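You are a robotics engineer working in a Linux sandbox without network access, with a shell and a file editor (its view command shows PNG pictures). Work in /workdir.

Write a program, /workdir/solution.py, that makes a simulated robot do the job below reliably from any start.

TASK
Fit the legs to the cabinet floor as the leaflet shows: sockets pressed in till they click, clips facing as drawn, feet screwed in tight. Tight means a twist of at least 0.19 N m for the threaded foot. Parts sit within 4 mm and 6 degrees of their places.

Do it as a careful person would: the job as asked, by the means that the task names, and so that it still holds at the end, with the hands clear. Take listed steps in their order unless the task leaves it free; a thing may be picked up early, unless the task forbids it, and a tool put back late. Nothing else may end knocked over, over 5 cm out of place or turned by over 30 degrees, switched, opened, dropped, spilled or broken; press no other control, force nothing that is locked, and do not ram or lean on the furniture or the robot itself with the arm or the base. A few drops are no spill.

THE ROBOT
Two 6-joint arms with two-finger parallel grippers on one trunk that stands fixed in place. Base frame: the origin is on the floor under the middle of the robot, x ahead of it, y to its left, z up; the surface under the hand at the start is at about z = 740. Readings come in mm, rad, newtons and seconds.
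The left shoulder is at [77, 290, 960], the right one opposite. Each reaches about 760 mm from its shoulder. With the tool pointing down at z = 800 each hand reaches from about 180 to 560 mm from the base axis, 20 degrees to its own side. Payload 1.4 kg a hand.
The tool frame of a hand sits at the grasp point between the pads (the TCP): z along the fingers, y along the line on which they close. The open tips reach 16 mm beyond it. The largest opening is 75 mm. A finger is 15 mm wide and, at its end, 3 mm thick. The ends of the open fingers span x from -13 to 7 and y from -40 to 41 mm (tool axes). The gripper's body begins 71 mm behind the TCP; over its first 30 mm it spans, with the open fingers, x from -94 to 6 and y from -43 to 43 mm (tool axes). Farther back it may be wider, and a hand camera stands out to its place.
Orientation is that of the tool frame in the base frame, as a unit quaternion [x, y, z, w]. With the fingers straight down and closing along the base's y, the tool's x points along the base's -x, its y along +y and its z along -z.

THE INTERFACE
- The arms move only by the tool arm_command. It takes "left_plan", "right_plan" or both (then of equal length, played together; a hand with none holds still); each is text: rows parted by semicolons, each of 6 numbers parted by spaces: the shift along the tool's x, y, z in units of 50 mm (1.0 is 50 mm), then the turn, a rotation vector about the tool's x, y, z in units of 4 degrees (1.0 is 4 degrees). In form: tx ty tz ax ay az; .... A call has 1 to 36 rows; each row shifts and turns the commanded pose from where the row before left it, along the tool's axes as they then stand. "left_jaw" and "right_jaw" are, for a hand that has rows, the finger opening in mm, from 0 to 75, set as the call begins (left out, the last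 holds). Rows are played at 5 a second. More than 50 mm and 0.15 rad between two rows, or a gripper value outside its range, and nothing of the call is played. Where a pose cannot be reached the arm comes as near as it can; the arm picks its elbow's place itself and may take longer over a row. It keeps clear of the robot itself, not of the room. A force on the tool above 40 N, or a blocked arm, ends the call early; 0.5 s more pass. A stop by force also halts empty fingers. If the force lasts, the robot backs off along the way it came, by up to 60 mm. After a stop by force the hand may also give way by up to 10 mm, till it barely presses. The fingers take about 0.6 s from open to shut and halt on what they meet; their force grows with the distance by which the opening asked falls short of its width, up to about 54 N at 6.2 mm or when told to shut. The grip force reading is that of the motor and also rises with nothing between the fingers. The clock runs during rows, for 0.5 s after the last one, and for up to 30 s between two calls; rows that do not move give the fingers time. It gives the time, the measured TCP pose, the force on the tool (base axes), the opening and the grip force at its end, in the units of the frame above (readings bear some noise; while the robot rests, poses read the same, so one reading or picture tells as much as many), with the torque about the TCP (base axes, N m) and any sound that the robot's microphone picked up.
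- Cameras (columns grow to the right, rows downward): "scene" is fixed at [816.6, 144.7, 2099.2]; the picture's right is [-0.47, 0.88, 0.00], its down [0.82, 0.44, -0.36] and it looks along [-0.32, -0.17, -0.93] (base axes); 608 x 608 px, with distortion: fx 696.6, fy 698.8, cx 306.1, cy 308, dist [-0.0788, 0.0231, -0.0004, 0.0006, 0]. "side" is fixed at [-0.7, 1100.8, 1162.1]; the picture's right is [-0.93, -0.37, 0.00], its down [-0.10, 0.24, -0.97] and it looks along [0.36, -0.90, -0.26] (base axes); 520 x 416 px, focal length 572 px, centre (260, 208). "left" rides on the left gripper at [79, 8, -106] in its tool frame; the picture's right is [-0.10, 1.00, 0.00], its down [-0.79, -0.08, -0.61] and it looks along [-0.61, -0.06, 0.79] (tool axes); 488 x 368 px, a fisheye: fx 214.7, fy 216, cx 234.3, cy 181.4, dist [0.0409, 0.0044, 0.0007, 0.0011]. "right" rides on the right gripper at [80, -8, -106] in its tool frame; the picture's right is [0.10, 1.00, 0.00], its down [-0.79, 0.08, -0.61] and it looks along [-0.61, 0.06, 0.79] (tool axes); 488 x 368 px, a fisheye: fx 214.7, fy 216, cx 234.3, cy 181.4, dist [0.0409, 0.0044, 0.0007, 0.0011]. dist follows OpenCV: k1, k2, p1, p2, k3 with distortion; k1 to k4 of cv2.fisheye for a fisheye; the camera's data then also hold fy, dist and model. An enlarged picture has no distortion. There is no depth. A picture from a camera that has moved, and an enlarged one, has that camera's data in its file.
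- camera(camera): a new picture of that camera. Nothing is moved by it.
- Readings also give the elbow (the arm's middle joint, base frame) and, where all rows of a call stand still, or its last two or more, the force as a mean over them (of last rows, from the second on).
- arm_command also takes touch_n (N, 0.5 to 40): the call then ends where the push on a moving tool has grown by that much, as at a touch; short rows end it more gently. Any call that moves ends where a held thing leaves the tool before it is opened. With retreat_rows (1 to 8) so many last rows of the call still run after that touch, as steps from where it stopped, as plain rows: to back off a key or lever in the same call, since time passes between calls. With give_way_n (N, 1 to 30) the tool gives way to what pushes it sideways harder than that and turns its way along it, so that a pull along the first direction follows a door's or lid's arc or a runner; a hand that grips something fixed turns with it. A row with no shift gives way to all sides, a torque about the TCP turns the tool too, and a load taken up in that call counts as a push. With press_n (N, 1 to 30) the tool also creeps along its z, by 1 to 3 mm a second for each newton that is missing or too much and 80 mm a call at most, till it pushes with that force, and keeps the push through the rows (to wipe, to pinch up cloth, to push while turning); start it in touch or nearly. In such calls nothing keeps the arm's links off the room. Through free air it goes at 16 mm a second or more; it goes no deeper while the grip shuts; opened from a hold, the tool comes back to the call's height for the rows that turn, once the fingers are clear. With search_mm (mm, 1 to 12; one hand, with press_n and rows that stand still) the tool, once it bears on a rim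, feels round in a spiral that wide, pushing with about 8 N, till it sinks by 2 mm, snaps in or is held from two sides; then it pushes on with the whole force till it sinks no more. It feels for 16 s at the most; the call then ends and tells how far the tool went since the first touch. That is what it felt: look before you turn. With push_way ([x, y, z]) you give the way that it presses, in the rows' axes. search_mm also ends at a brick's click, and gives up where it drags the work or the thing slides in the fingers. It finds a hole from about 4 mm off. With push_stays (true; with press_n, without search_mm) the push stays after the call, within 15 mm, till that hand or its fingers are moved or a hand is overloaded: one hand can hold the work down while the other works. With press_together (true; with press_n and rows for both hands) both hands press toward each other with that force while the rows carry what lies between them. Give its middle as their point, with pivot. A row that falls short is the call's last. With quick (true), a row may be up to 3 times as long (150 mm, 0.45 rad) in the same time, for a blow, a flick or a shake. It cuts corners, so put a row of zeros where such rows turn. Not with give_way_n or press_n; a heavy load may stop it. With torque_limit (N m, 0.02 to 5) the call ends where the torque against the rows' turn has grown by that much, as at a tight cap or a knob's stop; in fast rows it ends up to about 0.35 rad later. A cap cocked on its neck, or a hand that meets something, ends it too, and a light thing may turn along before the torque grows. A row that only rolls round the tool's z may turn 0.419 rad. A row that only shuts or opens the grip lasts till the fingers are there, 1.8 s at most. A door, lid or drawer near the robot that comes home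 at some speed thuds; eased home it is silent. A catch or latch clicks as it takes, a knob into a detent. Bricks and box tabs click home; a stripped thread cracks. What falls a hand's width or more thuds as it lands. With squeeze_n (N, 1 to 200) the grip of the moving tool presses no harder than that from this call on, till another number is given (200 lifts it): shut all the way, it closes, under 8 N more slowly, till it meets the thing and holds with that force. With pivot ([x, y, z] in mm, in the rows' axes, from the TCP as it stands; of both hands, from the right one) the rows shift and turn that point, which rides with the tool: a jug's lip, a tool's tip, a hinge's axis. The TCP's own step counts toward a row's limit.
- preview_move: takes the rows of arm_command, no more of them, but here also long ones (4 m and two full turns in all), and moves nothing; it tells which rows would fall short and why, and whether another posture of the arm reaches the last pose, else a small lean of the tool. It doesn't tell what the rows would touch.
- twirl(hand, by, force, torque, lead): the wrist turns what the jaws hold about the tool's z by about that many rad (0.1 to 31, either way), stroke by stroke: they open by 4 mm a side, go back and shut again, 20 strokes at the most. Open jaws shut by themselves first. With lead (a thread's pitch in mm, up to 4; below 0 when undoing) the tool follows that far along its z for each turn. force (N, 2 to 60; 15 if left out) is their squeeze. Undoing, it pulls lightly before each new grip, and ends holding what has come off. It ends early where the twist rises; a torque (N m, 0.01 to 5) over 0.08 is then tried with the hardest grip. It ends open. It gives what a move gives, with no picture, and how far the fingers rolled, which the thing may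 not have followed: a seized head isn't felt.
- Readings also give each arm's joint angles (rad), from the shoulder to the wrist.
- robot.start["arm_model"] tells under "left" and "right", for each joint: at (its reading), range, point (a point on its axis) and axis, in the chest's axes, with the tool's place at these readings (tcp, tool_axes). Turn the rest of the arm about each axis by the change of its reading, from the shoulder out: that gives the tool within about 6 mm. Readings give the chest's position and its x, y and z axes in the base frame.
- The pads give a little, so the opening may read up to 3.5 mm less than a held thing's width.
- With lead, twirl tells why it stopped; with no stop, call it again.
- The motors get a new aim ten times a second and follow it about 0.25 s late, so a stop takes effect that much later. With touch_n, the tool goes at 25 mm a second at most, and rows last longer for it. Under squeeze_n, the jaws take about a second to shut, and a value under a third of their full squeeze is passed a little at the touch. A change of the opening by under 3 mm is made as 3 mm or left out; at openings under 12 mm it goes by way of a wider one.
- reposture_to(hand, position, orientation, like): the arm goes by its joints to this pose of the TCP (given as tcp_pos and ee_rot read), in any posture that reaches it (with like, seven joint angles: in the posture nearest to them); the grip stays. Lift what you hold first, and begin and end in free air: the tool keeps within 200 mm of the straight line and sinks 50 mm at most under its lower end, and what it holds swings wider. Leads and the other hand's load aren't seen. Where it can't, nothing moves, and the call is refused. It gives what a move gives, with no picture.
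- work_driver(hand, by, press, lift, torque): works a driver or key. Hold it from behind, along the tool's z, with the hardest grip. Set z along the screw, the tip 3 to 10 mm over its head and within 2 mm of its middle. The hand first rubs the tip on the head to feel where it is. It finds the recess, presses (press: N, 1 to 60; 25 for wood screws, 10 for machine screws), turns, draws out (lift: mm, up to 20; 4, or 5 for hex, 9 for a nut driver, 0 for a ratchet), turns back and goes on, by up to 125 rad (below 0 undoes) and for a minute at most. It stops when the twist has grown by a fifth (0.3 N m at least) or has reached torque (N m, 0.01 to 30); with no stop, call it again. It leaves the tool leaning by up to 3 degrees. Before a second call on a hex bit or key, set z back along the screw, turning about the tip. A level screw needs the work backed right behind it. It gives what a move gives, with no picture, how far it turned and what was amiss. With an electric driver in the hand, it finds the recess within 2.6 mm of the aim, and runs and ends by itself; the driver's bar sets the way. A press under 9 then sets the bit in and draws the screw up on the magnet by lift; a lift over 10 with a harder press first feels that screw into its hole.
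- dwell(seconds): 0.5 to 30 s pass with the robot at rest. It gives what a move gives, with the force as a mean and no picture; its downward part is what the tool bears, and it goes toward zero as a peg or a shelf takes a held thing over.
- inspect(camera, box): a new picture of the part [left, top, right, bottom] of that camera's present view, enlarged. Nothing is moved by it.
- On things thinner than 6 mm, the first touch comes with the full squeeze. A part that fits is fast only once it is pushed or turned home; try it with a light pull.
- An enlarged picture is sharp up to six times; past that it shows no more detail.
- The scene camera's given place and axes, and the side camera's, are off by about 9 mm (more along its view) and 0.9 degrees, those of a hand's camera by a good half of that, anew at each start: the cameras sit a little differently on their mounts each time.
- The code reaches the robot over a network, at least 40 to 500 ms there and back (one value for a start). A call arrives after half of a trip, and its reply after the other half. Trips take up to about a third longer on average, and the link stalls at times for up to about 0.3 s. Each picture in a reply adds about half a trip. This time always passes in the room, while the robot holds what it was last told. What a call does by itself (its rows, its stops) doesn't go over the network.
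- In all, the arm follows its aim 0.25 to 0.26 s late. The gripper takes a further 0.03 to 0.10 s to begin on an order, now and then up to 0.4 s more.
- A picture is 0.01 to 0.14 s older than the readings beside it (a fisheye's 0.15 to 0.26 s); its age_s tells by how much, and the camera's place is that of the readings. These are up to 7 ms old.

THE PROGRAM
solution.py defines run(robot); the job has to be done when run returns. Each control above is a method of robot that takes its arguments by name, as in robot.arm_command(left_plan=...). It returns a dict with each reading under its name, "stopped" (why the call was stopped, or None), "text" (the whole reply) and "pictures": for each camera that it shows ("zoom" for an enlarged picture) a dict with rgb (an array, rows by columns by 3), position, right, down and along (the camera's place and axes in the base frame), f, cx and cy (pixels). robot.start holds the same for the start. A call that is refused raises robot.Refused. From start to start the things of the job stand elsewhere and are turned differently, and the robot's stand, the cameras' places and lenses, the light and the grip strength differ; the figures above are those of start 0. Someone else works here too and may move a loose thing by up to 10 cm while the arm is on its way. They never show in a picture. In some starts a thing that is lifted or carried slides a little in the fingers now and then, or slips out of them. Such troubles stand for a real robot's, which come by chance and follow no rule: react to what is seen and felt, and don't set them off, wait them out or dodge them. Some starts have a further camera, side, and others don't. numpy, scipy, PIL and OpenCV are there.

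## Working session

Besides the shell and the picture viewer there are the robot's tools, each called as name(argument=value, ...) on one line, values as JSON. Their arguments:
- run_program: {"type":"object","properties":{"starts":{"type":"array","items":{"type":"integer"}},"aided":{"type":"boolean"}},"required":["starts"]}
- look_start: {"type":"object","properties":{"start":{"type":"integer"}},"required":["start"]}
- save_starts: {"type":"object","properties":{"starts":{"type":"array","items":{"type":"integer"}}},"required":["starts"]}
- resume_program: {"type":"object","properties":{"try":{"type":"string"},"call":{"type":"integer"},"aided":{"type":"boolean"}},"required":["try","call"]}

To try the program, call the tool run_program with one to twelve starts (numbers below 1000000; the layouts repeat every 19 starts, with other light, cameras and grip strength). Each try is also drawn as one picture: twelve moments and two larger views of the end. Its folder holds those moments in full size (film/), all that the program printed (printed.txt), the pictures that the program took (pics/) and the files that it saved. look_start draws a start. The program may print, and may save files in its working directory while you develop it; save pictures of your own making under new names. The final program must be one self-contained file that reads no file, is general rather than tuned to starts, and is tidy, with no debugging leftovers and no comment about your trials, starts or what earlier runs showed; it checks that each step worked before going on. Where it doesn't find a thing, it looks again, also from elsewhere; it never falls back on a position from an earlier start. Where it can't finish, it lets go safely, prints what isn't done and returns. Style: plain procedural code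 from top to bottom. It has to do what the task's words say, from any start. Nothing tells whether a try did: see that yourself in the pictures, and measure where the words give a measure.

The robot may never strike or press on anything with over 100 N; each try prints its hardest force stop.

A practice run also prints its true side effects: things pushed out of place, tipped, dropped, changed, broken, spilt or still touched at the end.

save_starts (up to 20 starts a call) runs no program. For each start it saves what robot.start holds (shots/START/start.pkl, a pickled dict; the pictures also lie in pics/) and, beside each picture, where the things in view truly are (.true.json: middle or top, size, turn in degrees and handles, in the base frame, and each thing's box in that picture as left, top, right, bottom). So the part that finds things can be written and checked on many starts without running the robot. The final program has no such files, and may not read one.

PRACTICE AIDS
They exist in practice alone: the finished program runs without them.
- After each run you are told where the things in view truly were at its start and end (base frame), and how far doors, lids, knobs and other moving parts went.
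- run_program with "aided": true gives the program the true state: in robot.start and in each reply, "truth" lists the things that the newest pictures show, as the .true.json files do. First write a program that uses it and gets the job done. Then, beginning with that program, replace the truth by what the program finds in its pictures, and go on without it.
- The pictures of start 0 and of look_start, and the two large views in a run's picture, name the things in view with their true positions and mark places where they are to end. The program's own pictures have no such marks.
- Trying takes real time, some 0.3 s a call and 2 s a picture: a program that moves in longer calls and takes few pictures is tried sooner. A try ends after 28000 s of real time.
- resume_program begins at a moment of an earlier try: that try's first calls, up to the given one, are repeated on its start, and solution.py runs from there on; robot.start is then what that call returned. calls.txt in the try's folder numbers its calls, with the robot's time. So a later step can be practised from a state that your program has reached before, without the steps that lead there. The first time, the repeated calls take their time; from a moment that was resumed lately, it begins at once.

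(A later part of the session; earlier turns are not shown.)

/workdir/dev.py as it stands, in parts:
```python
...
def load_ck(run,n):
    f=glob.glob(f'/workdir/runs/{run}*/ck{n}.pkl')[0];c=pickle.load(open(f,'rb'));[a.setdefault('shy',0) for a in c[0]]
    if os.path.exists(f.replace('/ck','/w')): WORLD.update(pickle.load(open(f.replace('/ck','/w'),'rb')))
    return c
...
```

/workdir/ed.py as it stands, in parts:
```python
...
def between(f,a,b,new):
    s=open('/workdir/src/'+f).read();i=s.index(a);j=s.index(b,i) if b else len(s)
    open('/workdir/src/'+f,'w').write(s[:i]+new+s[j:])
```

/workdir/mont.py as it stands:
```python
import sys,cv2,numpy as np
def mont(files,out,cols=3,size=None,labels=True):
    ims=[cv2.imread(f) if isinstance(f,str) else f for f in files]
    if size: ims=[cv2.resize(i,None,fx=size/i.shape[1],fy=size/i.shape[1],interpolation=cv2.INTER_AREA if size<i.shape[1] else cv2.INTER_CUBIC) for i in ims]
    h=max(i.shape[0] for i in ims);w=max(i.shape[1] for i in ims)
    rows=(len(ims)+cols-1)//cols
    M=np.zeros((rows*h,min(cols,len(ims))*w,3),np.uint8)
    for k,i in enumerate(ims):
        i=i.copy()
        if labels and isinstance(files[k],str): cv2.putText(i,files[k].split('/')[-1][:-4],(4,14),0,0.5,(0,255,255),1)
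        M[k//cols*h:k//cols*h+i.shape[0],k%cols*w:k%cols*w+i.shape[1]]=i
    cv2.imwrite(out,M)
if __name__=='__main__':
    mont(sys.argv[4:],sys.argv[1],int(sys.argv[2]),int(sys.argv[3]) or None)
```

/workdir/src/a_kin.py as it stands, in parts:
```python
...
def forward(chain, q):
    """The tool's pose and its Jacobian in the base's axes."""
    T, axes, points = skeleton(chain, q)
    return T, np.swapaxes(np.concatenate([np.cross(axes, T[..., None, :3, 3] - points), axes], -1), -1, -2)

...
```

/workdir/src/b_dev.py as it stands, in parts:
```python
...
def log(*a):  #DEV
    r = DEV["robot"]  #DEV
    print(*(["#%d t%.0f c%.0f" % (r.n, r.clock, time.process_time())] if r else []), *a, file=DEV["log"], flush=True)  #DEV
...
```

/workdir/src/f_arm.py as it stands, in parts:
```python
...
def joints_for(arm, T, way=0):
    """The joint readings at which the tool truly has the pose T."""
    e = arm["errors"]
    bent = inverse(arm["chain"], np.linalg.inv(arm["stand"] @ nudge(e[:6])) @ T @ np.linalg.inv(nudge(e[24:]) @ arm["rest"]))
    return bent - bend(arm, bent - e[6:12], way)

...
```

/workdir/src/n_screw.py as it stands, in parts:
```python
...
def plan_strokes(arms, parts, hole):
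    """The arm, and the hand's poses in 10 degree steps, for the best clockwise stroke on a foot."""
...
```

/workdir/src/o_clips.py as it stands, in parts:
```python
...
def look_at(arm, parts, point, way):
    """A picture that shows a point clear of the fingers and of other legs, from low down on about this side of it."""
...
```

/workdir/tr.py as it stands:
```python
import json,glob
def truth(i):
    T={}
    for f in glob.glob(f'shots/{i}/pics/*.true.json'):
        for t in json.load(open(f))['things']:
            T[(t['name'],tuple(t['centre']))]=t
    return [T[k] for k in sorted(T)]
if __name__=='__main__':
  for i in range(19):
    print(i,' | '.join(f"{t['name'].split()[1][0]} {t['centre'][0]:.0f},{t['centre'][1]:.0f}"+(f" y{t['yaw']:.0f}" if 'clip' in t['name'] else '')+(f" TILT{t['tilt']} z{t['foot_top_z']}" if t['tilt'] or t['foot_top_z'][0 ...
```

```bash
cd /workdir; cat src/m_handle.py
```

```text
SEAT = {"socket": 759.0, "tube": 774.0, "clip": 800.0, "foot": 861.0}
MOUTH = {"socket": FLOOR_Z, "tube": 800.0, "clip": 879.0, "foot": 879.0}
SQUEEZE = {"socket": 200, "tube": 200, "clip": 25, "foot": 200}

def refit(views, parts, part):
    """Measures a loose part anew. Gives the shift from its old pose to the new one."""
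    doubt = [4, 4, 0.7, 0, 0, 0.15] if part.get("rest") else [4, 4, 2, 0.08, 0.08, 0.15]
    if part["kind"] != "clip" and abs(part["T"][2, 2]) > 0.99:
        doubt[5] = 0
    T, share = fit_part(hiding(views, but(parts, part)), part["kind"], part["T"], doubt, (9, 6, 4, 3, 2, 2))
    log("  refit", show(gap(part["T"], T)), "%.2f" % share)  #DEV
    check(share > 0.2, "a %s isn't seen where it was" % part["kind"])
    shift, part["T"] = T @ np.linalg.inv(part["T"]), T
    versus(part, "refit")  #DEV
    return shift

def fetch(arm, parts, part, tool, grip):
    """Picks a part up by this grip."""
    kind, width = part["kind"], GRIPS[part["kind"]][grip][1]
    part["failures"] = part.get("failures", 0) + 1
    travel(arm, parts, within_reach(arm, raised(tool, max(915 - tool[2, 3], 80))), 2, opening_for(width))
    views = [look(arm, parts)]
    check_places(views[0], parts)
    tool = refit(views, parts, part) @ tool
    travel(arm, parts, joints_for(arm, raised(tool, 55)), 3)
    views.append(look(arm, parts))
    check_places(views[1], parts)
    tool = refit(views[-1 if part.get("rest") else 0:], parts, part) @ tool
    settle(arm, raised(tool, min(moved(part["T"], np.vstack(SHAPES[kind]))[:, 2].max() - tool[2, 3] + 24, 45)), within=1.5)
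    above = straight(arm, tool, step=8, wait=3)
    rep(arm, "down %.1f" % above)  #DEV
    if 1.5 < above < 5:
        above = straight(arm, raised(tool, -above / 2), step=4, wait=2) - above / 2
    check(above < 5, "the fingers met something beside a %s" % kind)
    stay(arm, 1, 0, squeeze_n=SQUEEZE[kind])
    stay(arm, 2)
    rep(arm, "shut")  #DEV
    check(-4.5 < arm["width"] - width < 2.5, "a %s isn't rightly between the fingers" % kind)
    arm["grip"] = np.linalg.inv(true_pose(arm)) @ part["T"]
    arm["grip"][1, 3] = np.linalg.inv(GRIPS[kind][grip][0])[1, 3]
    arm["held"], arm["held width"], part["held"] = part, arm["width"], True
    straight(arm, raised(true_pose(arm), 55), step=12)
    part["failures"] -= 1

def sharpened(zoom):
    """Search widths that suit an enlarged picture, for a fit that is already near."""
    return np.maximum(np.array([4, 2.5, 1.6, 1.1, 1.1]) * zoom["f"][0] / 215, 2)

def fit_held(arm, parts, view):
    """Measures how the part lies in the fingers. Gives whether it is seen there."""
    part, tool, grip = arm["held"], true_pose(arm), arm["grip"]
    kind, others = part["kind"], but(parts, part)
    views, edges = hiding([view], others), part_edges(kind, 1.0)
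    doubt = [2.5, 0.6, 2.5, 0.012, 0.07, 0.012, 0.15 if kind == "clip" else 1e-4]
    place = lambda x: tool @ nudge(x[:6]) @ grip @ frame(turn(x[6] * UP))
    starts = [(0, 0, 0, 0)] + [(0, 0, 0, 0.25), (0, 0, 0, -0.25)] * (kind == "clip") + [
        (0, 6, 0, 0), (0, 0, 0.2, 0), (0, 0, -0.2, 0), (6, 0, 0, 0), (-6, 0, 0, 0), (0, 12, 0, 0), (0, 5, 0.4, 0), (0, 5, -0.4, 0)]
    fits = []
    for along, out, tip, spin in starts:
        fits.append(fit_edges(views, edges, place, doubt, (10, 7, 5, 3, 2, 2), [along, 0, out, 0, tip, 0, spin], 0.5))
        if fits[-1][1] > 0.75 * fits[-1][2]:
            break
    x, matched, seen, _ = max(fits, key=lambda fit: fit[1] / (fit[2] + 20))
    log("  held", show(x[:6]), "%.1f" % np.degrees(x[6]), matched, seen, len(fits))  #DEV
    zoom = close_up(arm, view, moved(place(x), np.vstack(SHAPES[kind])))
    x, matched, seen, _ = fit_edges(hiding([zoom], others), edges, place, doubt, sharpened(zoom), x, 0.7)
    log("  zoom", show(x[:6]), "%.1f" % np.degrees(x[6]), matched, seen, "swell %.1f" % DEV["swell"])  #DEV
    if matched > 0.4 * seen + 10:
        arm["grip"], part["T"] = np.linalg.inv(tool) @ place(x), place(x)
    versus(part, "held")  #DEV
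    return matched > 0.4 * seen + 10

def fit_lean(views, parts, tube):
    """Measures how a tube leans in its socket."""
    pivot = frame(p=[*tube["hole"], SEAT["tube"] + 8])
    place = lambda x: pivot @ nudge(np.r_[x[:2], 0, x[2:], 0]) @ frame(p=-8 * UP)
    start = np.r_[0, 0, turn_of(tube["T"][:3, :3])[:2]] if tube["T"][2, 2] < 1 else None
    x, matched, seen, _ = fit_edges(hiding(views, but(parts, tube)), part_edges("tube"), place, [0.6, 0.6, 0.04, 0.04], (8, 5, 3, 2, 2), start, 0.4)
    log("  lean", show(np.r_[x[:2], 0, x[2:], 0]), matched, seen, "top", moved(place(x), [0, 0, 105])[:2] - tube["hole"])  #DEV
    if matched > 0.4 * seen + 10:
        tube["T"] = place(x)
    versus(tube, "lean")  #DEV

def hand_for(arm, parts, goal, rise, ignored=()):
    """The cost and the hand's pose of the best way to hold the part at the goal, as it lies in the fingers now."""
    grips = [(np.linalg.inv(arm["grip"]), arm["held width"], 0)]
    cost, tools = options(arm, arm["held"]["kind"], goal, obstacles(arm, parts, ignored), rise, grips)
    return cost[0], tools[0]

def show_held(arm, parts, tool):
    """Holds the part near this pose with nothing but the white floor behind it, and measures it there.

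    Gives the picture, or None if the part isn't seen in the fingers from two places.
    """
    held = arm["held"]
    shifts = np.array([(x, y, z) for x in range(-120, 151, 15) for y in range(-180, 181, 15) for z in (0, 25, 50)], float)
    poses = frame(p=shifts) @ tool
    eye, corners = moved(poses, arm["mount"][:3, 3]), moved(poses @ arm["grip"], np.vstack(BULK[held["kind"]]))
    sight = unit(corners.mean(1) - eye)
    behind = eye + sight * ((FLOOR_Z - eye[:, 2]) / np.minimum(sight[:, 2], -0.1))[:, None]
    others = np.vstack([moved(p["T"], PART_SKIN[p["kind"]][::6]) for p in but(parts, held)] + [UP])
    spread = (unit(corners - eye[:, None]) @ sight[..., None]).min(1)
    crowd = ((unit(others - eye[:, None]) @ sight[..., None])[..., 0] > spread - 0.01).sum(1)
    cost = np.maximum(np.abs(behind[:, :2]) - [70, 85], 0).sum(1) + 0.3 * np.linalg.norm(shifts, axis=1) + 6 * np.minimum(crowd, 25)
    Q = joints_for(arm, poses)
    cost[leeway(arm["chain"], Q) < 0.06] = np.inf
    for _ in range(2):
        best = np.argsort(cost)[:min(200, np.isfinite(cost).sum())]
        check(len(best), "a pose is out of reach")
        i = best[np.minimum(room_for(arm, Q[best], carried(arm), obstacles(arm, parts)), 12).argmax()]
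        travel(arm, parts, Q[i], 3)
        view = look(arm, parts)
        if fit_held(arm, parts, view):
            return view
        cost += 100 * (np.linalg.norm(shifts - shifts[i], axis=1) < 50)
    return None

def bear_down(arm, T):
    """Pushes straight down toward T, harder step by step, to just under the arm's force stop."""
    push = 16
    for _ in range(5):
        reply = play(arm, line(arm, T), step=8, wait=2, push=-push * UP)
        rep(arm, "push %.0f" % push)  #DEV
        force = reply[arm["hand"] + "_wrist_force"][2]
        if arm["aim"] is None or force > (28 if arm["clicked"] else 34):
            break
        push += min(36 - force, 12)
    relieve(arm)

def press_socket(arm, parts, seated, hole):
    """Sets the socket on its hole and, if it is seen to stand in the mouth, presses it home. Gives whether it clicked."""
    arm["clicked"] = False
    above = straight(arm, raised(seated, 5), step=4, wait=2)
    rep(arm, "touch %.1f" % (above + 5))  #DEV
    look(arm, parts)
    versus(arm["held"], "touch", True)  #DEV
    if np.linalg.norm(arm["held"]["T"][:2, 3] - hole) < 1.8:
        bear_down(arm, raised(seated, 2))
        rep(arm, "eased")  #DEV
    return arm["clicked"]

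def slide_on(arm, entered, seated):
    """Lowers a part that fits loosely, first a little way and then to its seat. Gives whether it got there."""
    above = straight(arm, entered, step=5, wait=2)
    rep(arm, "enter %.1f" % above)  #DEV
    if above > 6:
        return False
    above = straight(arm, raised(seated, -3), step=8, wait=2)
    rep(arm, "seat %.1f" % (above - 3))  #DEV
    if above > 4.5:
        above = straight(arm, raised(seated, -3), step=8, wait=3, push=-8 * UP)
        rep(arm, "seat %.1f" % (above - 3))  #DEV
    return above < 6

def rise_over(kind, goal):
    return MOUTH[kind] - goal[2, 3] + 14

def put_in(arms, arm, parts, goal, step):
    """Fits the held part at its place. Gives whether that worked; if not, the part is still held."""
    part, hole = arm["held"], step[1]
    kind, rise = part["kind"], rise_over(part["kind"], goal)
    leg = [p for p in parts if p.get("hole") == hole]
    tube = next((p for p in leg if p["kind"] == "tube"), None)
    for aside in ((0, 0), (0, 0), (1.5, 0), (-1.5, 0), (0, 1.5), (0, -1.5)):
        cost, seated = hand_for(arm, parts, goal, rise, leg)
        if not np.isfinite(cost):
            return False
        upright = seated @ arm["grip"]
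        views = [show_held(arm, parts, raised(seated, rise + 12))]
        if views[0] is None or not np.isfinite(hand_for(arm, parts, goal, rise, leg)[0]):
            return False
        seated = frame(p=seated[:3, :2] @ aside * [1, 1, 0]) @ upright @ np.linalg.inv(arm["grip"])
        tip = arm["grip"][:3, 3]
        for settled in range(5):
            if tube:
                fit_lean(views[-1:] if kind == "clip" else views, parts, tube)
            lean = moved(tube["T"], HEIGHT["tube"] * UP)[:2] - hole if tube else np.zeros(2)
            mouth = frame(p=[*lean, rise - 14]) @ seated
            if not settled:
                travel(arm, parts, joints_for(arm, raised(mouth, 16)), 0)
            elif np.linalg.norm((moved(true_pose(arm), tip) - moved(mouth, tip))[:2]) < 0.6 + 0.2 * settled:
                break
            settle(arm, raised(mouth, 5), point=tip, within=0.8 if settled else 1.2)
            views[1:] = [look(arm, parts)]
            versus(part, "hover")  #DEV
        if press_socket(arm, parts, seated, hole) if kind == "socket" else slide_on(arm, raised(mouth, -12), seated):
            versus(dict(part, T=true_pose(arm) @ arm["grip"]), "seated", True)  #DEV
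            part.update(step=step, hole=hole, goal=goal)
            let_go(arm, max(rise, 40))
            return True
        relieve(arm)
        straight(arm, raised(mouth, 16), step=10)
        follow_floor(arms, parts)
    return False

def set_down(arm, parts, station):
    """Lets go of the held part in the station's first pose, and measures where it has come to rest, near the second."""
    part = arm["held"]
    cost, tool = hand_for(arm, parts, station[0], 45)
    check(np.isfinite(cost), "a %s can't be set down" % part["kind"])
    level = tool @ arm["grip"]
    show_held(arm, parts, raised(tool, 45))
    tool = level @ np.linalg.inv(arm["grip"])
    travel(arm, parts, joints_for(arm, raised(tool, 25)), 2)
    look(arm, parts)
    settle(arm, raised(tool, 12), within=3)
    straight(arm, raised(tool, -2), step=4, wait=2)
    rep(arm, "set down")  #DEV
    let_go(arm, 45)
    part.update(T=station[1] @ np.linalg.inv(station[0]) @ level, rest=True)
    go(arm, [within_reach(arm, raised(true_pose(arm), 50))], wait=2)
    refit([look(arm, parts)], parts, part)
```

```bash
cd /workdir; for d in runs/041_start{69,73,49,47,58} runs/050_start{130,114}; do echo $d; grep -h "strokes\| tight [0-9]\|STOP" $d/log.txt | sed -n '/strokes/,$p' | awk '/strokes/{printf "\n  %s %s %s n%s p%s: ",$5,$6,$7,$8,$10;next} /STOP/{printf "STOP(%s,%s) ",$8,$14;next} {printf "[%s %sN %s] ",$5,$6,$7}' | cut -c1-200; echo; done
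```

```text
runs/041_start69

  (85.0, -160.0) right n12 p30: STOP(6,blocked;) [5.0 24N 0.29] STOP(7,blocked;) [5.6 21N 0.29] 
  (85.0, 160.0) left n7 p30: [5.0 26N 0.22] STOP(12,blocked;) [5.6 26N -0.02] [5.6 23N 0.33] [6.2 23N 0.35] 
  (-85.0, 160.0) left n17 p0: [5.0 36N 0.51] [5.0 36N 0.49] 
  (-85.0, -160.0) right n17 p0: [5.0 36N 0.39] [5.0 36N 0.37] 

runs/041_start73

  (85.0, 160.0) left n13 p30: [5.0 26N 0.30] [5.6 26N 0.34] 
  (85.0, -160.0) right n7 p30: STOP(6,blocked;) [5.0 21N 0.29] [5.6 21N 0.29] [6.2 21N 0.35] 
  (-85.0, 160.0) left n17 p0: [5.0 36N 0.36] [5.0 36N 0.39] 
  (-85.0, -160.0) right n17 p0: [5.0 34N 0.39] [5.0 34N 0.45] 

runs/041_start49

  (85.0, -160.0) right n13 p25: [5.0 27N 0.27] [5.6 27N 0.31] [6.2 27N 0.25] [6.8 27N 0.25] 
  (85.0, 160.0) left n15 p15: [5.0 29N 0.21] [5.6 29N 0.25] [6.2 29N 0.28] [6.8 29N 0.33] 
  (-85.0, -160.0) right n17 p0: [5.0 36N 0.52] [5.0 36N 0.50] 
  (-85.0, 160.0) left n17 p0: [5.0 36N 0.34] [5.0 36N 0.45] 

runs/041_start47

  (85.0, -160.0) right n17 p10: [5.0 30N 0.35] [5.0 30N 0.38] 
  (85.0, 160.0) left n14 p25: [5.0 27N 0.25] [5.6 27N 0.25] [6.2 27N 0.32] [6.8 27N 0.34] 
  (-85.0, -160.0) right n17 p0: [5.0 36N 0.35] [5.0 36N 0.39] 
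  (-85.0, 160.0) left n17 p0: [5.0 36N 0.33] [5.6 36N 0.40] 

runs/041_start58

  (85.0, 160.0) left n17 p5: [5.0 31N 0.39] [5.0 31N 0.43] 
  (85.0, -160.0) right n17 p5: [5.0 36N 0.33] [5.6 36N 0.29] [6.2 36N 0.29] [6.8 36N 0.25] 
  (-85.0, -160.0) right n17 p0: [5.0 36N 0.40] [5.0 36N 0.39] 
  (-85.0, 160.0) left n17 p0: [5.0 36N 0.36] [5.0 36N 0.36] STOP(out,as) STOP(out,as) 

runs/050_start130

  (85.0, 160.0) left n13 p30: [5.0 26N 0.34] [5.6 26N 0.46] 

runs/050_start114

  (85.0, 160.0) left n12 p30: [5.0 25N 0.25] [5.6 25N 0.24] [6.2 25N 0.26] [6.8 25N 0.22] 
```

```bash
cd /workdir; cat tight.py; cat > an52.py <<'EOF'
import re,sys,glob
for f in sorted(sum([glob.glob('runs/%s*/log.txt'%a) for a in sys.argv[1:]],[])):
    out='';seq=[]
    for l in open(f):
        if ' strokes ' in l:
            m=re.search(r'\((.*), (.*)\) (\w)\w+ (\d+) pitch (\d+)',l);out+='\n  %+d%+d %s p%-2s'%(float(m[1])/85,float(m[2])/160,m[3],m[5]);seq=[];base=None
        m=re.search(r'LEG (turn|twisted|tight) .*t\(\S+ \S+ z\d+ t\d+ y(-?\d+)\) f\(\S+ \S+ z(\d+) t\d+ y(-?\d+)\)',l)
        if m:
            rel=(int(m[2])-int(m[4]))%360
            if m[1]=='turn': seq.append(rel);base=rel;z=m[3]
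            else:
                if seq: out+=' run-down ..%s z%s:'%(seq[-3:],z);seq=[]
                out+=' %s%+d'%('=>' if m[1]=='tight' else '',(rel-base+180)%360-180)
        m=re.search(r' tight (\d\S+) (\d+) (\S+)',l)
        if m: q=' (%s %sN %s)'%m.groups();out+=q if not seq else ''
    print(f[5:-8],out)
EOF
python3 an52.py 041_start49 041_start58 041_start69 041_start73 041_start47 050_start114 050_start130 | cut -c1-200
```

```text
# tight.py run : per leg, foot-vs-tube angle gained per stroke (true), tube spin, lean, twist read
import sys,re,glob
w=lambda a:(a+180)%360-180
for f in sorted(glob.glob(f'/workdir/runs/{sys.argv[1]}*/log.txt')):
    print(f.split('/')[-2],end='');last=None;foot=None
    for l in open(f):
        t=re.sub(r'^#\d+ t\d+ c\d+ +','',l)
        if t.startswith('strokes'): print('\n ',re.sub(r'\.0|\(|\)|,','',t[8:].strip()),end=': ');last=None;n=0
        m=re.match(r'(turn|tight) (.*?) [lr] \[.*?F \[(.*?)\]',t)
        if m: tag=(m[1],m[2],eval(m[3])[2],'B'*('blocked' in t)+'F'*('its limit' in t))
        m=re.match(r'truth (turn|tight) foot.*tilt (\d+)/.*yaw (-?\d+).*?\[(\d+)',t)
        if m: foot=(int(m[3]),int(m[4]),int(m[2]));continue
        m=re.match(r'truth +tube.*tilt (\d+)/.*yaw (-?\d+)',t)
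        if m and foot:
            rel=foot[0]-int(m[2]);n+=1
            if last and (tag[0]=='tight' or foot[1]<=850): print('%s[%s F%.0f%s z%d t%s r%+d s%+d]'%(tag[0][1],tag[1],tag[2],tag[3],foot[1]%10,m[1],-w(rel-last[0]),-w(int(m[2])-last[1])),end=' ')
            last=(rel,int(m[2]))
        foot=None if not t.startswith('truth t') else foot
    print()
041_start47 
  +1-1 r p10 run-down ..[115, 263, 275] z849: +21 (5.0 30N 0.38) +21 =>+21
  +1+1 l p25 run-down ..[121, 241, 344] z848: +9 (5.6 27N 0.25) +10 (6.2 27N 0.32) +11 (6.8 27N 0.34) +13 =>+13
  -1-1 r p0  run-down ..[80, 230, 236] z848: +11 (5.0 36N 0.39) +15 =>+15
  -1+1 l p0  run-down ..[299, 87, 106] z848: +13 (5.6 36N 0.40) +21 =>+21
041_start49 
  +1-1 r p25 run-down ..[178, 290, 336] z849: +11 (5.6 27N 0.31) +14 (6.2 27N 0.25) +18 (6.8 27N 0.25) +23 =>+24
  +1+1 l p15 run-down ..[162, 291, 318] z848: +7 (5.6 29N 0.25) +9 (6.2 29N 0.28) +11 (6.8 29N 0.33) +14 =>+14
  -1-1 r p0  run-down ..[162, 311, 325] z848: +21 (5.0 36N 0.50) +21 =>+20
  -1+1 l p0  run-down ..[257, 47, 58] z849: +15 (5.0 36N 0.45) +23 =>+23
041_start58 
  +1+1 l p5  run-down ..[22, 172, 182] z849: +24 (5.0 31N 0.43) +24 =>+24
  +1-1 r p5  run-down ..[170, 320, 325] z849: +6 (5.6 36N 0.29) +8 (6.2 36N 0.29) +9 (6.8 36N 0.25) +10 =>+10
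  -1-1 r p0  run-down ..[217, 7, 9] z849: +22 (5.0 36N 0.39) +22 =>+21
  -1+1 l p0  run-down ..[200, 348, 359] z848: +14 (5.0 36N 0.36) +15 =>+15
041_start69 
  +1-1 r p30 run-down ..[187, 290, 330] z848: +7 (5.6 21N 0.29) +9 =>+9
  +1+1 l p30 run-down ..[346, 40, 58] z848: +31 (5.6 26N -0.02) +35 (5.6 23N 0.33) +36 (6.2 23N 0.35) +40 =>+40
  -1+1 l p0  run-down ..[86, 234, 252] z848: +23 (5.0 36N 0.49) +22 =>+23
  -1-1 r p0  run-down ..[6, 152, 183] z848: +20 (5.0 36N 0.37) +24 =>+24
041_start73 
  +1+1 l p30 run-down ..[255, 8, 62] z849: +9 (5.6 26N 0.34) +10 =>+10
  +1-1 r p30 run-down ..[255, 308, 323] z848: +12 (5.6 21N 0.29) +15 (6.2 21N 0.35) +22 =>+22
  -1+1 l p0  run-down ..[172, 316, 340] z848: +16 (5.0 36N 0.39) +23 =>+23
  -1-1 r p0  run-down ..[178, 328, 336] z848: +15 (5.0 34N 0.45) +15 =>+14
050_start114 
  +1+1 l p30 run-down ..[202, 304, 344] z848: +8 (5.6 25N 0.24) +8 (6.2 25N 0.26) +8 (6.8 25N 0.22) +10 =>+10
050_start130 
  +1+1 l p30 run-down ..[265, 16, 71] z849: +11 (5.6 26N 0.46) +18 =>+17
```

```bash
cd /workdir; cat > an53.py <<'EOF'
from dev import *
import dev,re,glob
dev.log=lambda *a:None
for d in ['041_start69','041_start73','041_start49','041_start47','050_start130','050_start114','050_start126']:
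    ck=None;seen=set()
    for l in open('runs/%s/log.txt'%d):
        if 'CHECKPOINT' in l: ck=int(l.split()[4])
        m=re.search(r'strokes \((.*), (.*)\) (\w+)',l)
        if m and float(m[1])>0 and m[2] not in seen:
            seen.add(m[2]);hole=(float(m[1]),float(m[2]))
            arms,parts=load_ck(d,ck)[:2];arm,poses=plan_strokes(arms,parts,hole)
            Q=joints_for(arm,poses);L=np.abs(forward(arm['chain'],Q)[1][:,2,1:5]);f=len(Q)//2-2
            print(d,hole,len(Q),'tighten levers',L[f].round(),L[f+4].round(),'last',L[-1].round(), L[8].round() if len(Q)>8 else '')
EOF
python3 an53.py
```

```text
041_start69 (85.0, -160.0) 12 tighten levers [498. 327.  78.  14.] [500. 321.  71.  14.] last [499. 292.  40.  32.] [500. 321.  71.  14.]
041_start69 (85.0, 160.0) 7 tighten levers [528. 329.  77.  17.] [528. 331.  79.  12.] last [527. 325.  73.  20.] 
041_start73 (85.0, 160.0) 13 tighten levers [499. 330.  82.  20.] [500. 333.  85.  10.] last [498. 298.  46.  37.] [500. 333.  85.  10.]
041_start73 (85.0, -160.0) 7 tighten levers [524. 323.  71.  17.] [522. 322.  70.  12.] last [521. 315.  63.  19.] 
041_start49 (85.0, -160.0) 13 tighten levers [476. 303.  53.  13.] [475. 300.  50.   8.] last [473. 270.  18.  23.] [475. 300.  50.   8.]
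041_start49 (85.0, 160.0) 16 tighten levers [450. 272.  20.   5.] [452. 272.  20.   4.] last [453. 260.   8.   3.] [451. 273.  22.   5.]
041_start47 (85.0, -160.0) 17 tighten levers [451. 269.  18.   9.] [449. 267.  15.   1.] last [446. 263.  11.  12.] [450. 268.  16.   6.]
041_start47 (85.0, 160.0) 14 tighten levers [481. 311.  61.   7.] [482. 307.  57.  13.] last [481. 277.  25.  28.] [482. 311.  61.   8.]
050_start130 (85.0, 160.0) 13 tighten levers [499. 328.  79.  18.] [500. 330.  81.  11.] last [499. 295.  43.  35.] [500. 330.  81.  11.]
050_start114 (85.0, 160.0) 12 tighten levers [503. 331.  81.  18.] [505. 331.  81.  10.] last [505. 307.  55.  29.] [505. 331.  81.  10.]
050_start126 (85.0, 160.0) 13 tighten levers [525. 370. 131.  28.] [526. 371. 133.  23.] last [520. 314.  62.  74.] [526. 371. 133.  23.]
```

```bash
cd /workdir; python3 - <<'EOF'
from ed import *
between('o_clips.py','def look_at','    poses = pointing','''def look_at(arm, parts, point, way):
    """A picture that shows a point clear of the fingers, from low down and looking about along this way or against it."""
    swing, slope, far, heading, pitch = (v.ravel() for v in np.meshgrid(
        np.radians(np.arange(-180, 180, 15)), [0.6, 0.9, 1.3], [170, 220], np.arange(-180, 180, 20), [-20, 0, 20, 40]))
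''')
EOF
sed -n 1,22p src/o_clips.py; cat ed.py; cat seg.sh; grep -n "SETBACK\|FAILED" runs/041_start64/log.txt runs/041_start75/log.txt | cut -c1-140 | head -30
```

```text
# A clip's plate all but outweighs its ring, so it tips over the rim that it rests on unless it lies well inward.
RIM = 20.3

def look_at(arm, parts, point, way):
    """A picture that shows a point clear of the fingers, from low down and looking about along this way or against it."""
    swing, slope, far, heading, pitch = (v.ravel() for v in np.meshgrid(
        np.radians(np.arange(-180, 180, 15)), [0.6, 0.9, 1.3], [170, 220], np.arange(-180, 180, 20), [-20, 0, 20, 40]))
    poses = pointing([0, 0, 0], heading, pitch)
    eye = point + far[:, None] * unit(UP + slope[:, None] * (turn(np.multiply.outer(swing, UP)) @ way))
    poses[:, :3, 3] = eye - moved(poses, arm["mount"][:3, 3])
    sight = unit(moved(np.linalg.inv(poses @ arm["mount"]), point))
    hand = unit(moved(np.linalg.inv(arm["mount"]), np.vstack(jaw_pieces(75))))
    good = np.flatnonzero((sight[:, 2] > 0.8) & (np.abs(sight[:, 1]) < 0.5) & ((sight @ hand.T).max(1) < 0.965))
    Q = joints_for(arm, poses[good])
    cost = (3 * np.abs(swing) + far / 100 - 2 * slope)[good] + 0.5 * np.linalg.norm(Q - arm["q"], axis=1)
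    reached = leeway(arm["chain"], Q) > 0.08
    check(reached.any(), "a pose is out of reach")
    Q = Q[reached][np.argsort(cost[reached])[:400]]
    travel(arm, parts, Q[np.minimum(room_for(arm, Q, hand_skin(75), obstacles(arm, parts)), 18).argmax()], 3, 75)
    return look(arm, parts)

def sub(f,a,b,n=1):
    s=open('/workdir/src/'+f).read()
    if a not in s: print('MISSING',f,a[:70]);return
    open('/workdir/src/'+f,'w').write(s.replace(a,b) if n==0 else s.replace(a,b,n))
def between(f,a,b,new):
    s=open('/workdir/src/'+f).read();i=s.index(a);j=s.index(b,i) if b else len(s)
    open('/workdir/src/'+f,'w').write(s[:i]+new+s[j:])
#!/bin/bash
# seg.sh run_start from to [width] [exclude]: log lines between two call numbers
awk -v a=$2 -v b=$3 '{n=substr($1,2)+0; if(n>=a&&n<=b)print}' /workdir/runs/$1*/log.txt | grep -vE "${5:-^$}" | sed -E 's/^#([0-9]+) t[0-9]+ c[0-9]+ +/\1 /; s/ Q \[[^]]*\]//; s/ +/ /g; s/np.float64//g' | cut -c1-${4:-130}
runs/041_start64/log.txt:295:#286 t447 c25 FAILED to put in
runs/041_start64/log.txt:504:#479 t768 c36 FAILED to put in
runs/041_start64/log.txt:505:#479 t768 c36 SETBACK a clip can't be set down 
runs/041_start64/log.txt:506:#481 t772 c36 SETBACK a clip can't be set down 
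runs/041_start64/log.txt:507:#483 t774 c36 SETBACK a clip can't be set down 
runs/041_start64/log.txt:508:#485 t777 c36 SETBACK a clip can't be set down 
runs/041_start64/log.txt:509:#487 t779 c36 SETBACK a clip can't be set down 
runs/041_start64/log.txt:510:#489 t782 c37 SETBACK a clip can't be set down 
runs/041_start64/log.txt:511:#491 t784 c37 SETBACK a clip can't be set down 
runs/041_start64/log.txt:512:#493 t787 c37 SETBACK a clip can't be set down 
runs/041_start75/log.txt:388:#355 t622 c36 SETBACK a move was stopped 
runs/041_start75/log.txt:389:#358 t625 c36 SETBACK a clip can't be set down 
runs/041_start75/log.txt:390:#360 t628 c36 SETBACK a clip can't be set down 
runs/041_start75/log.txt:391:#362 t631 c36 SETBACK a clip can't be set down 
runs/041_start75/log.txt:392:#364 t633 c36 SETBACK a clip can't be set down 
runs/041_start75/log.txt:393:#366 t636 c36 SETBACK a clip can't be set down 
runs/041_start75/log.txt:394:#368 t639 c37 SETBACK a clip can't be set down 
runs/041_start75/log.txt:395:#370 t642 c37 SETBACK a clip can't be set down 
```

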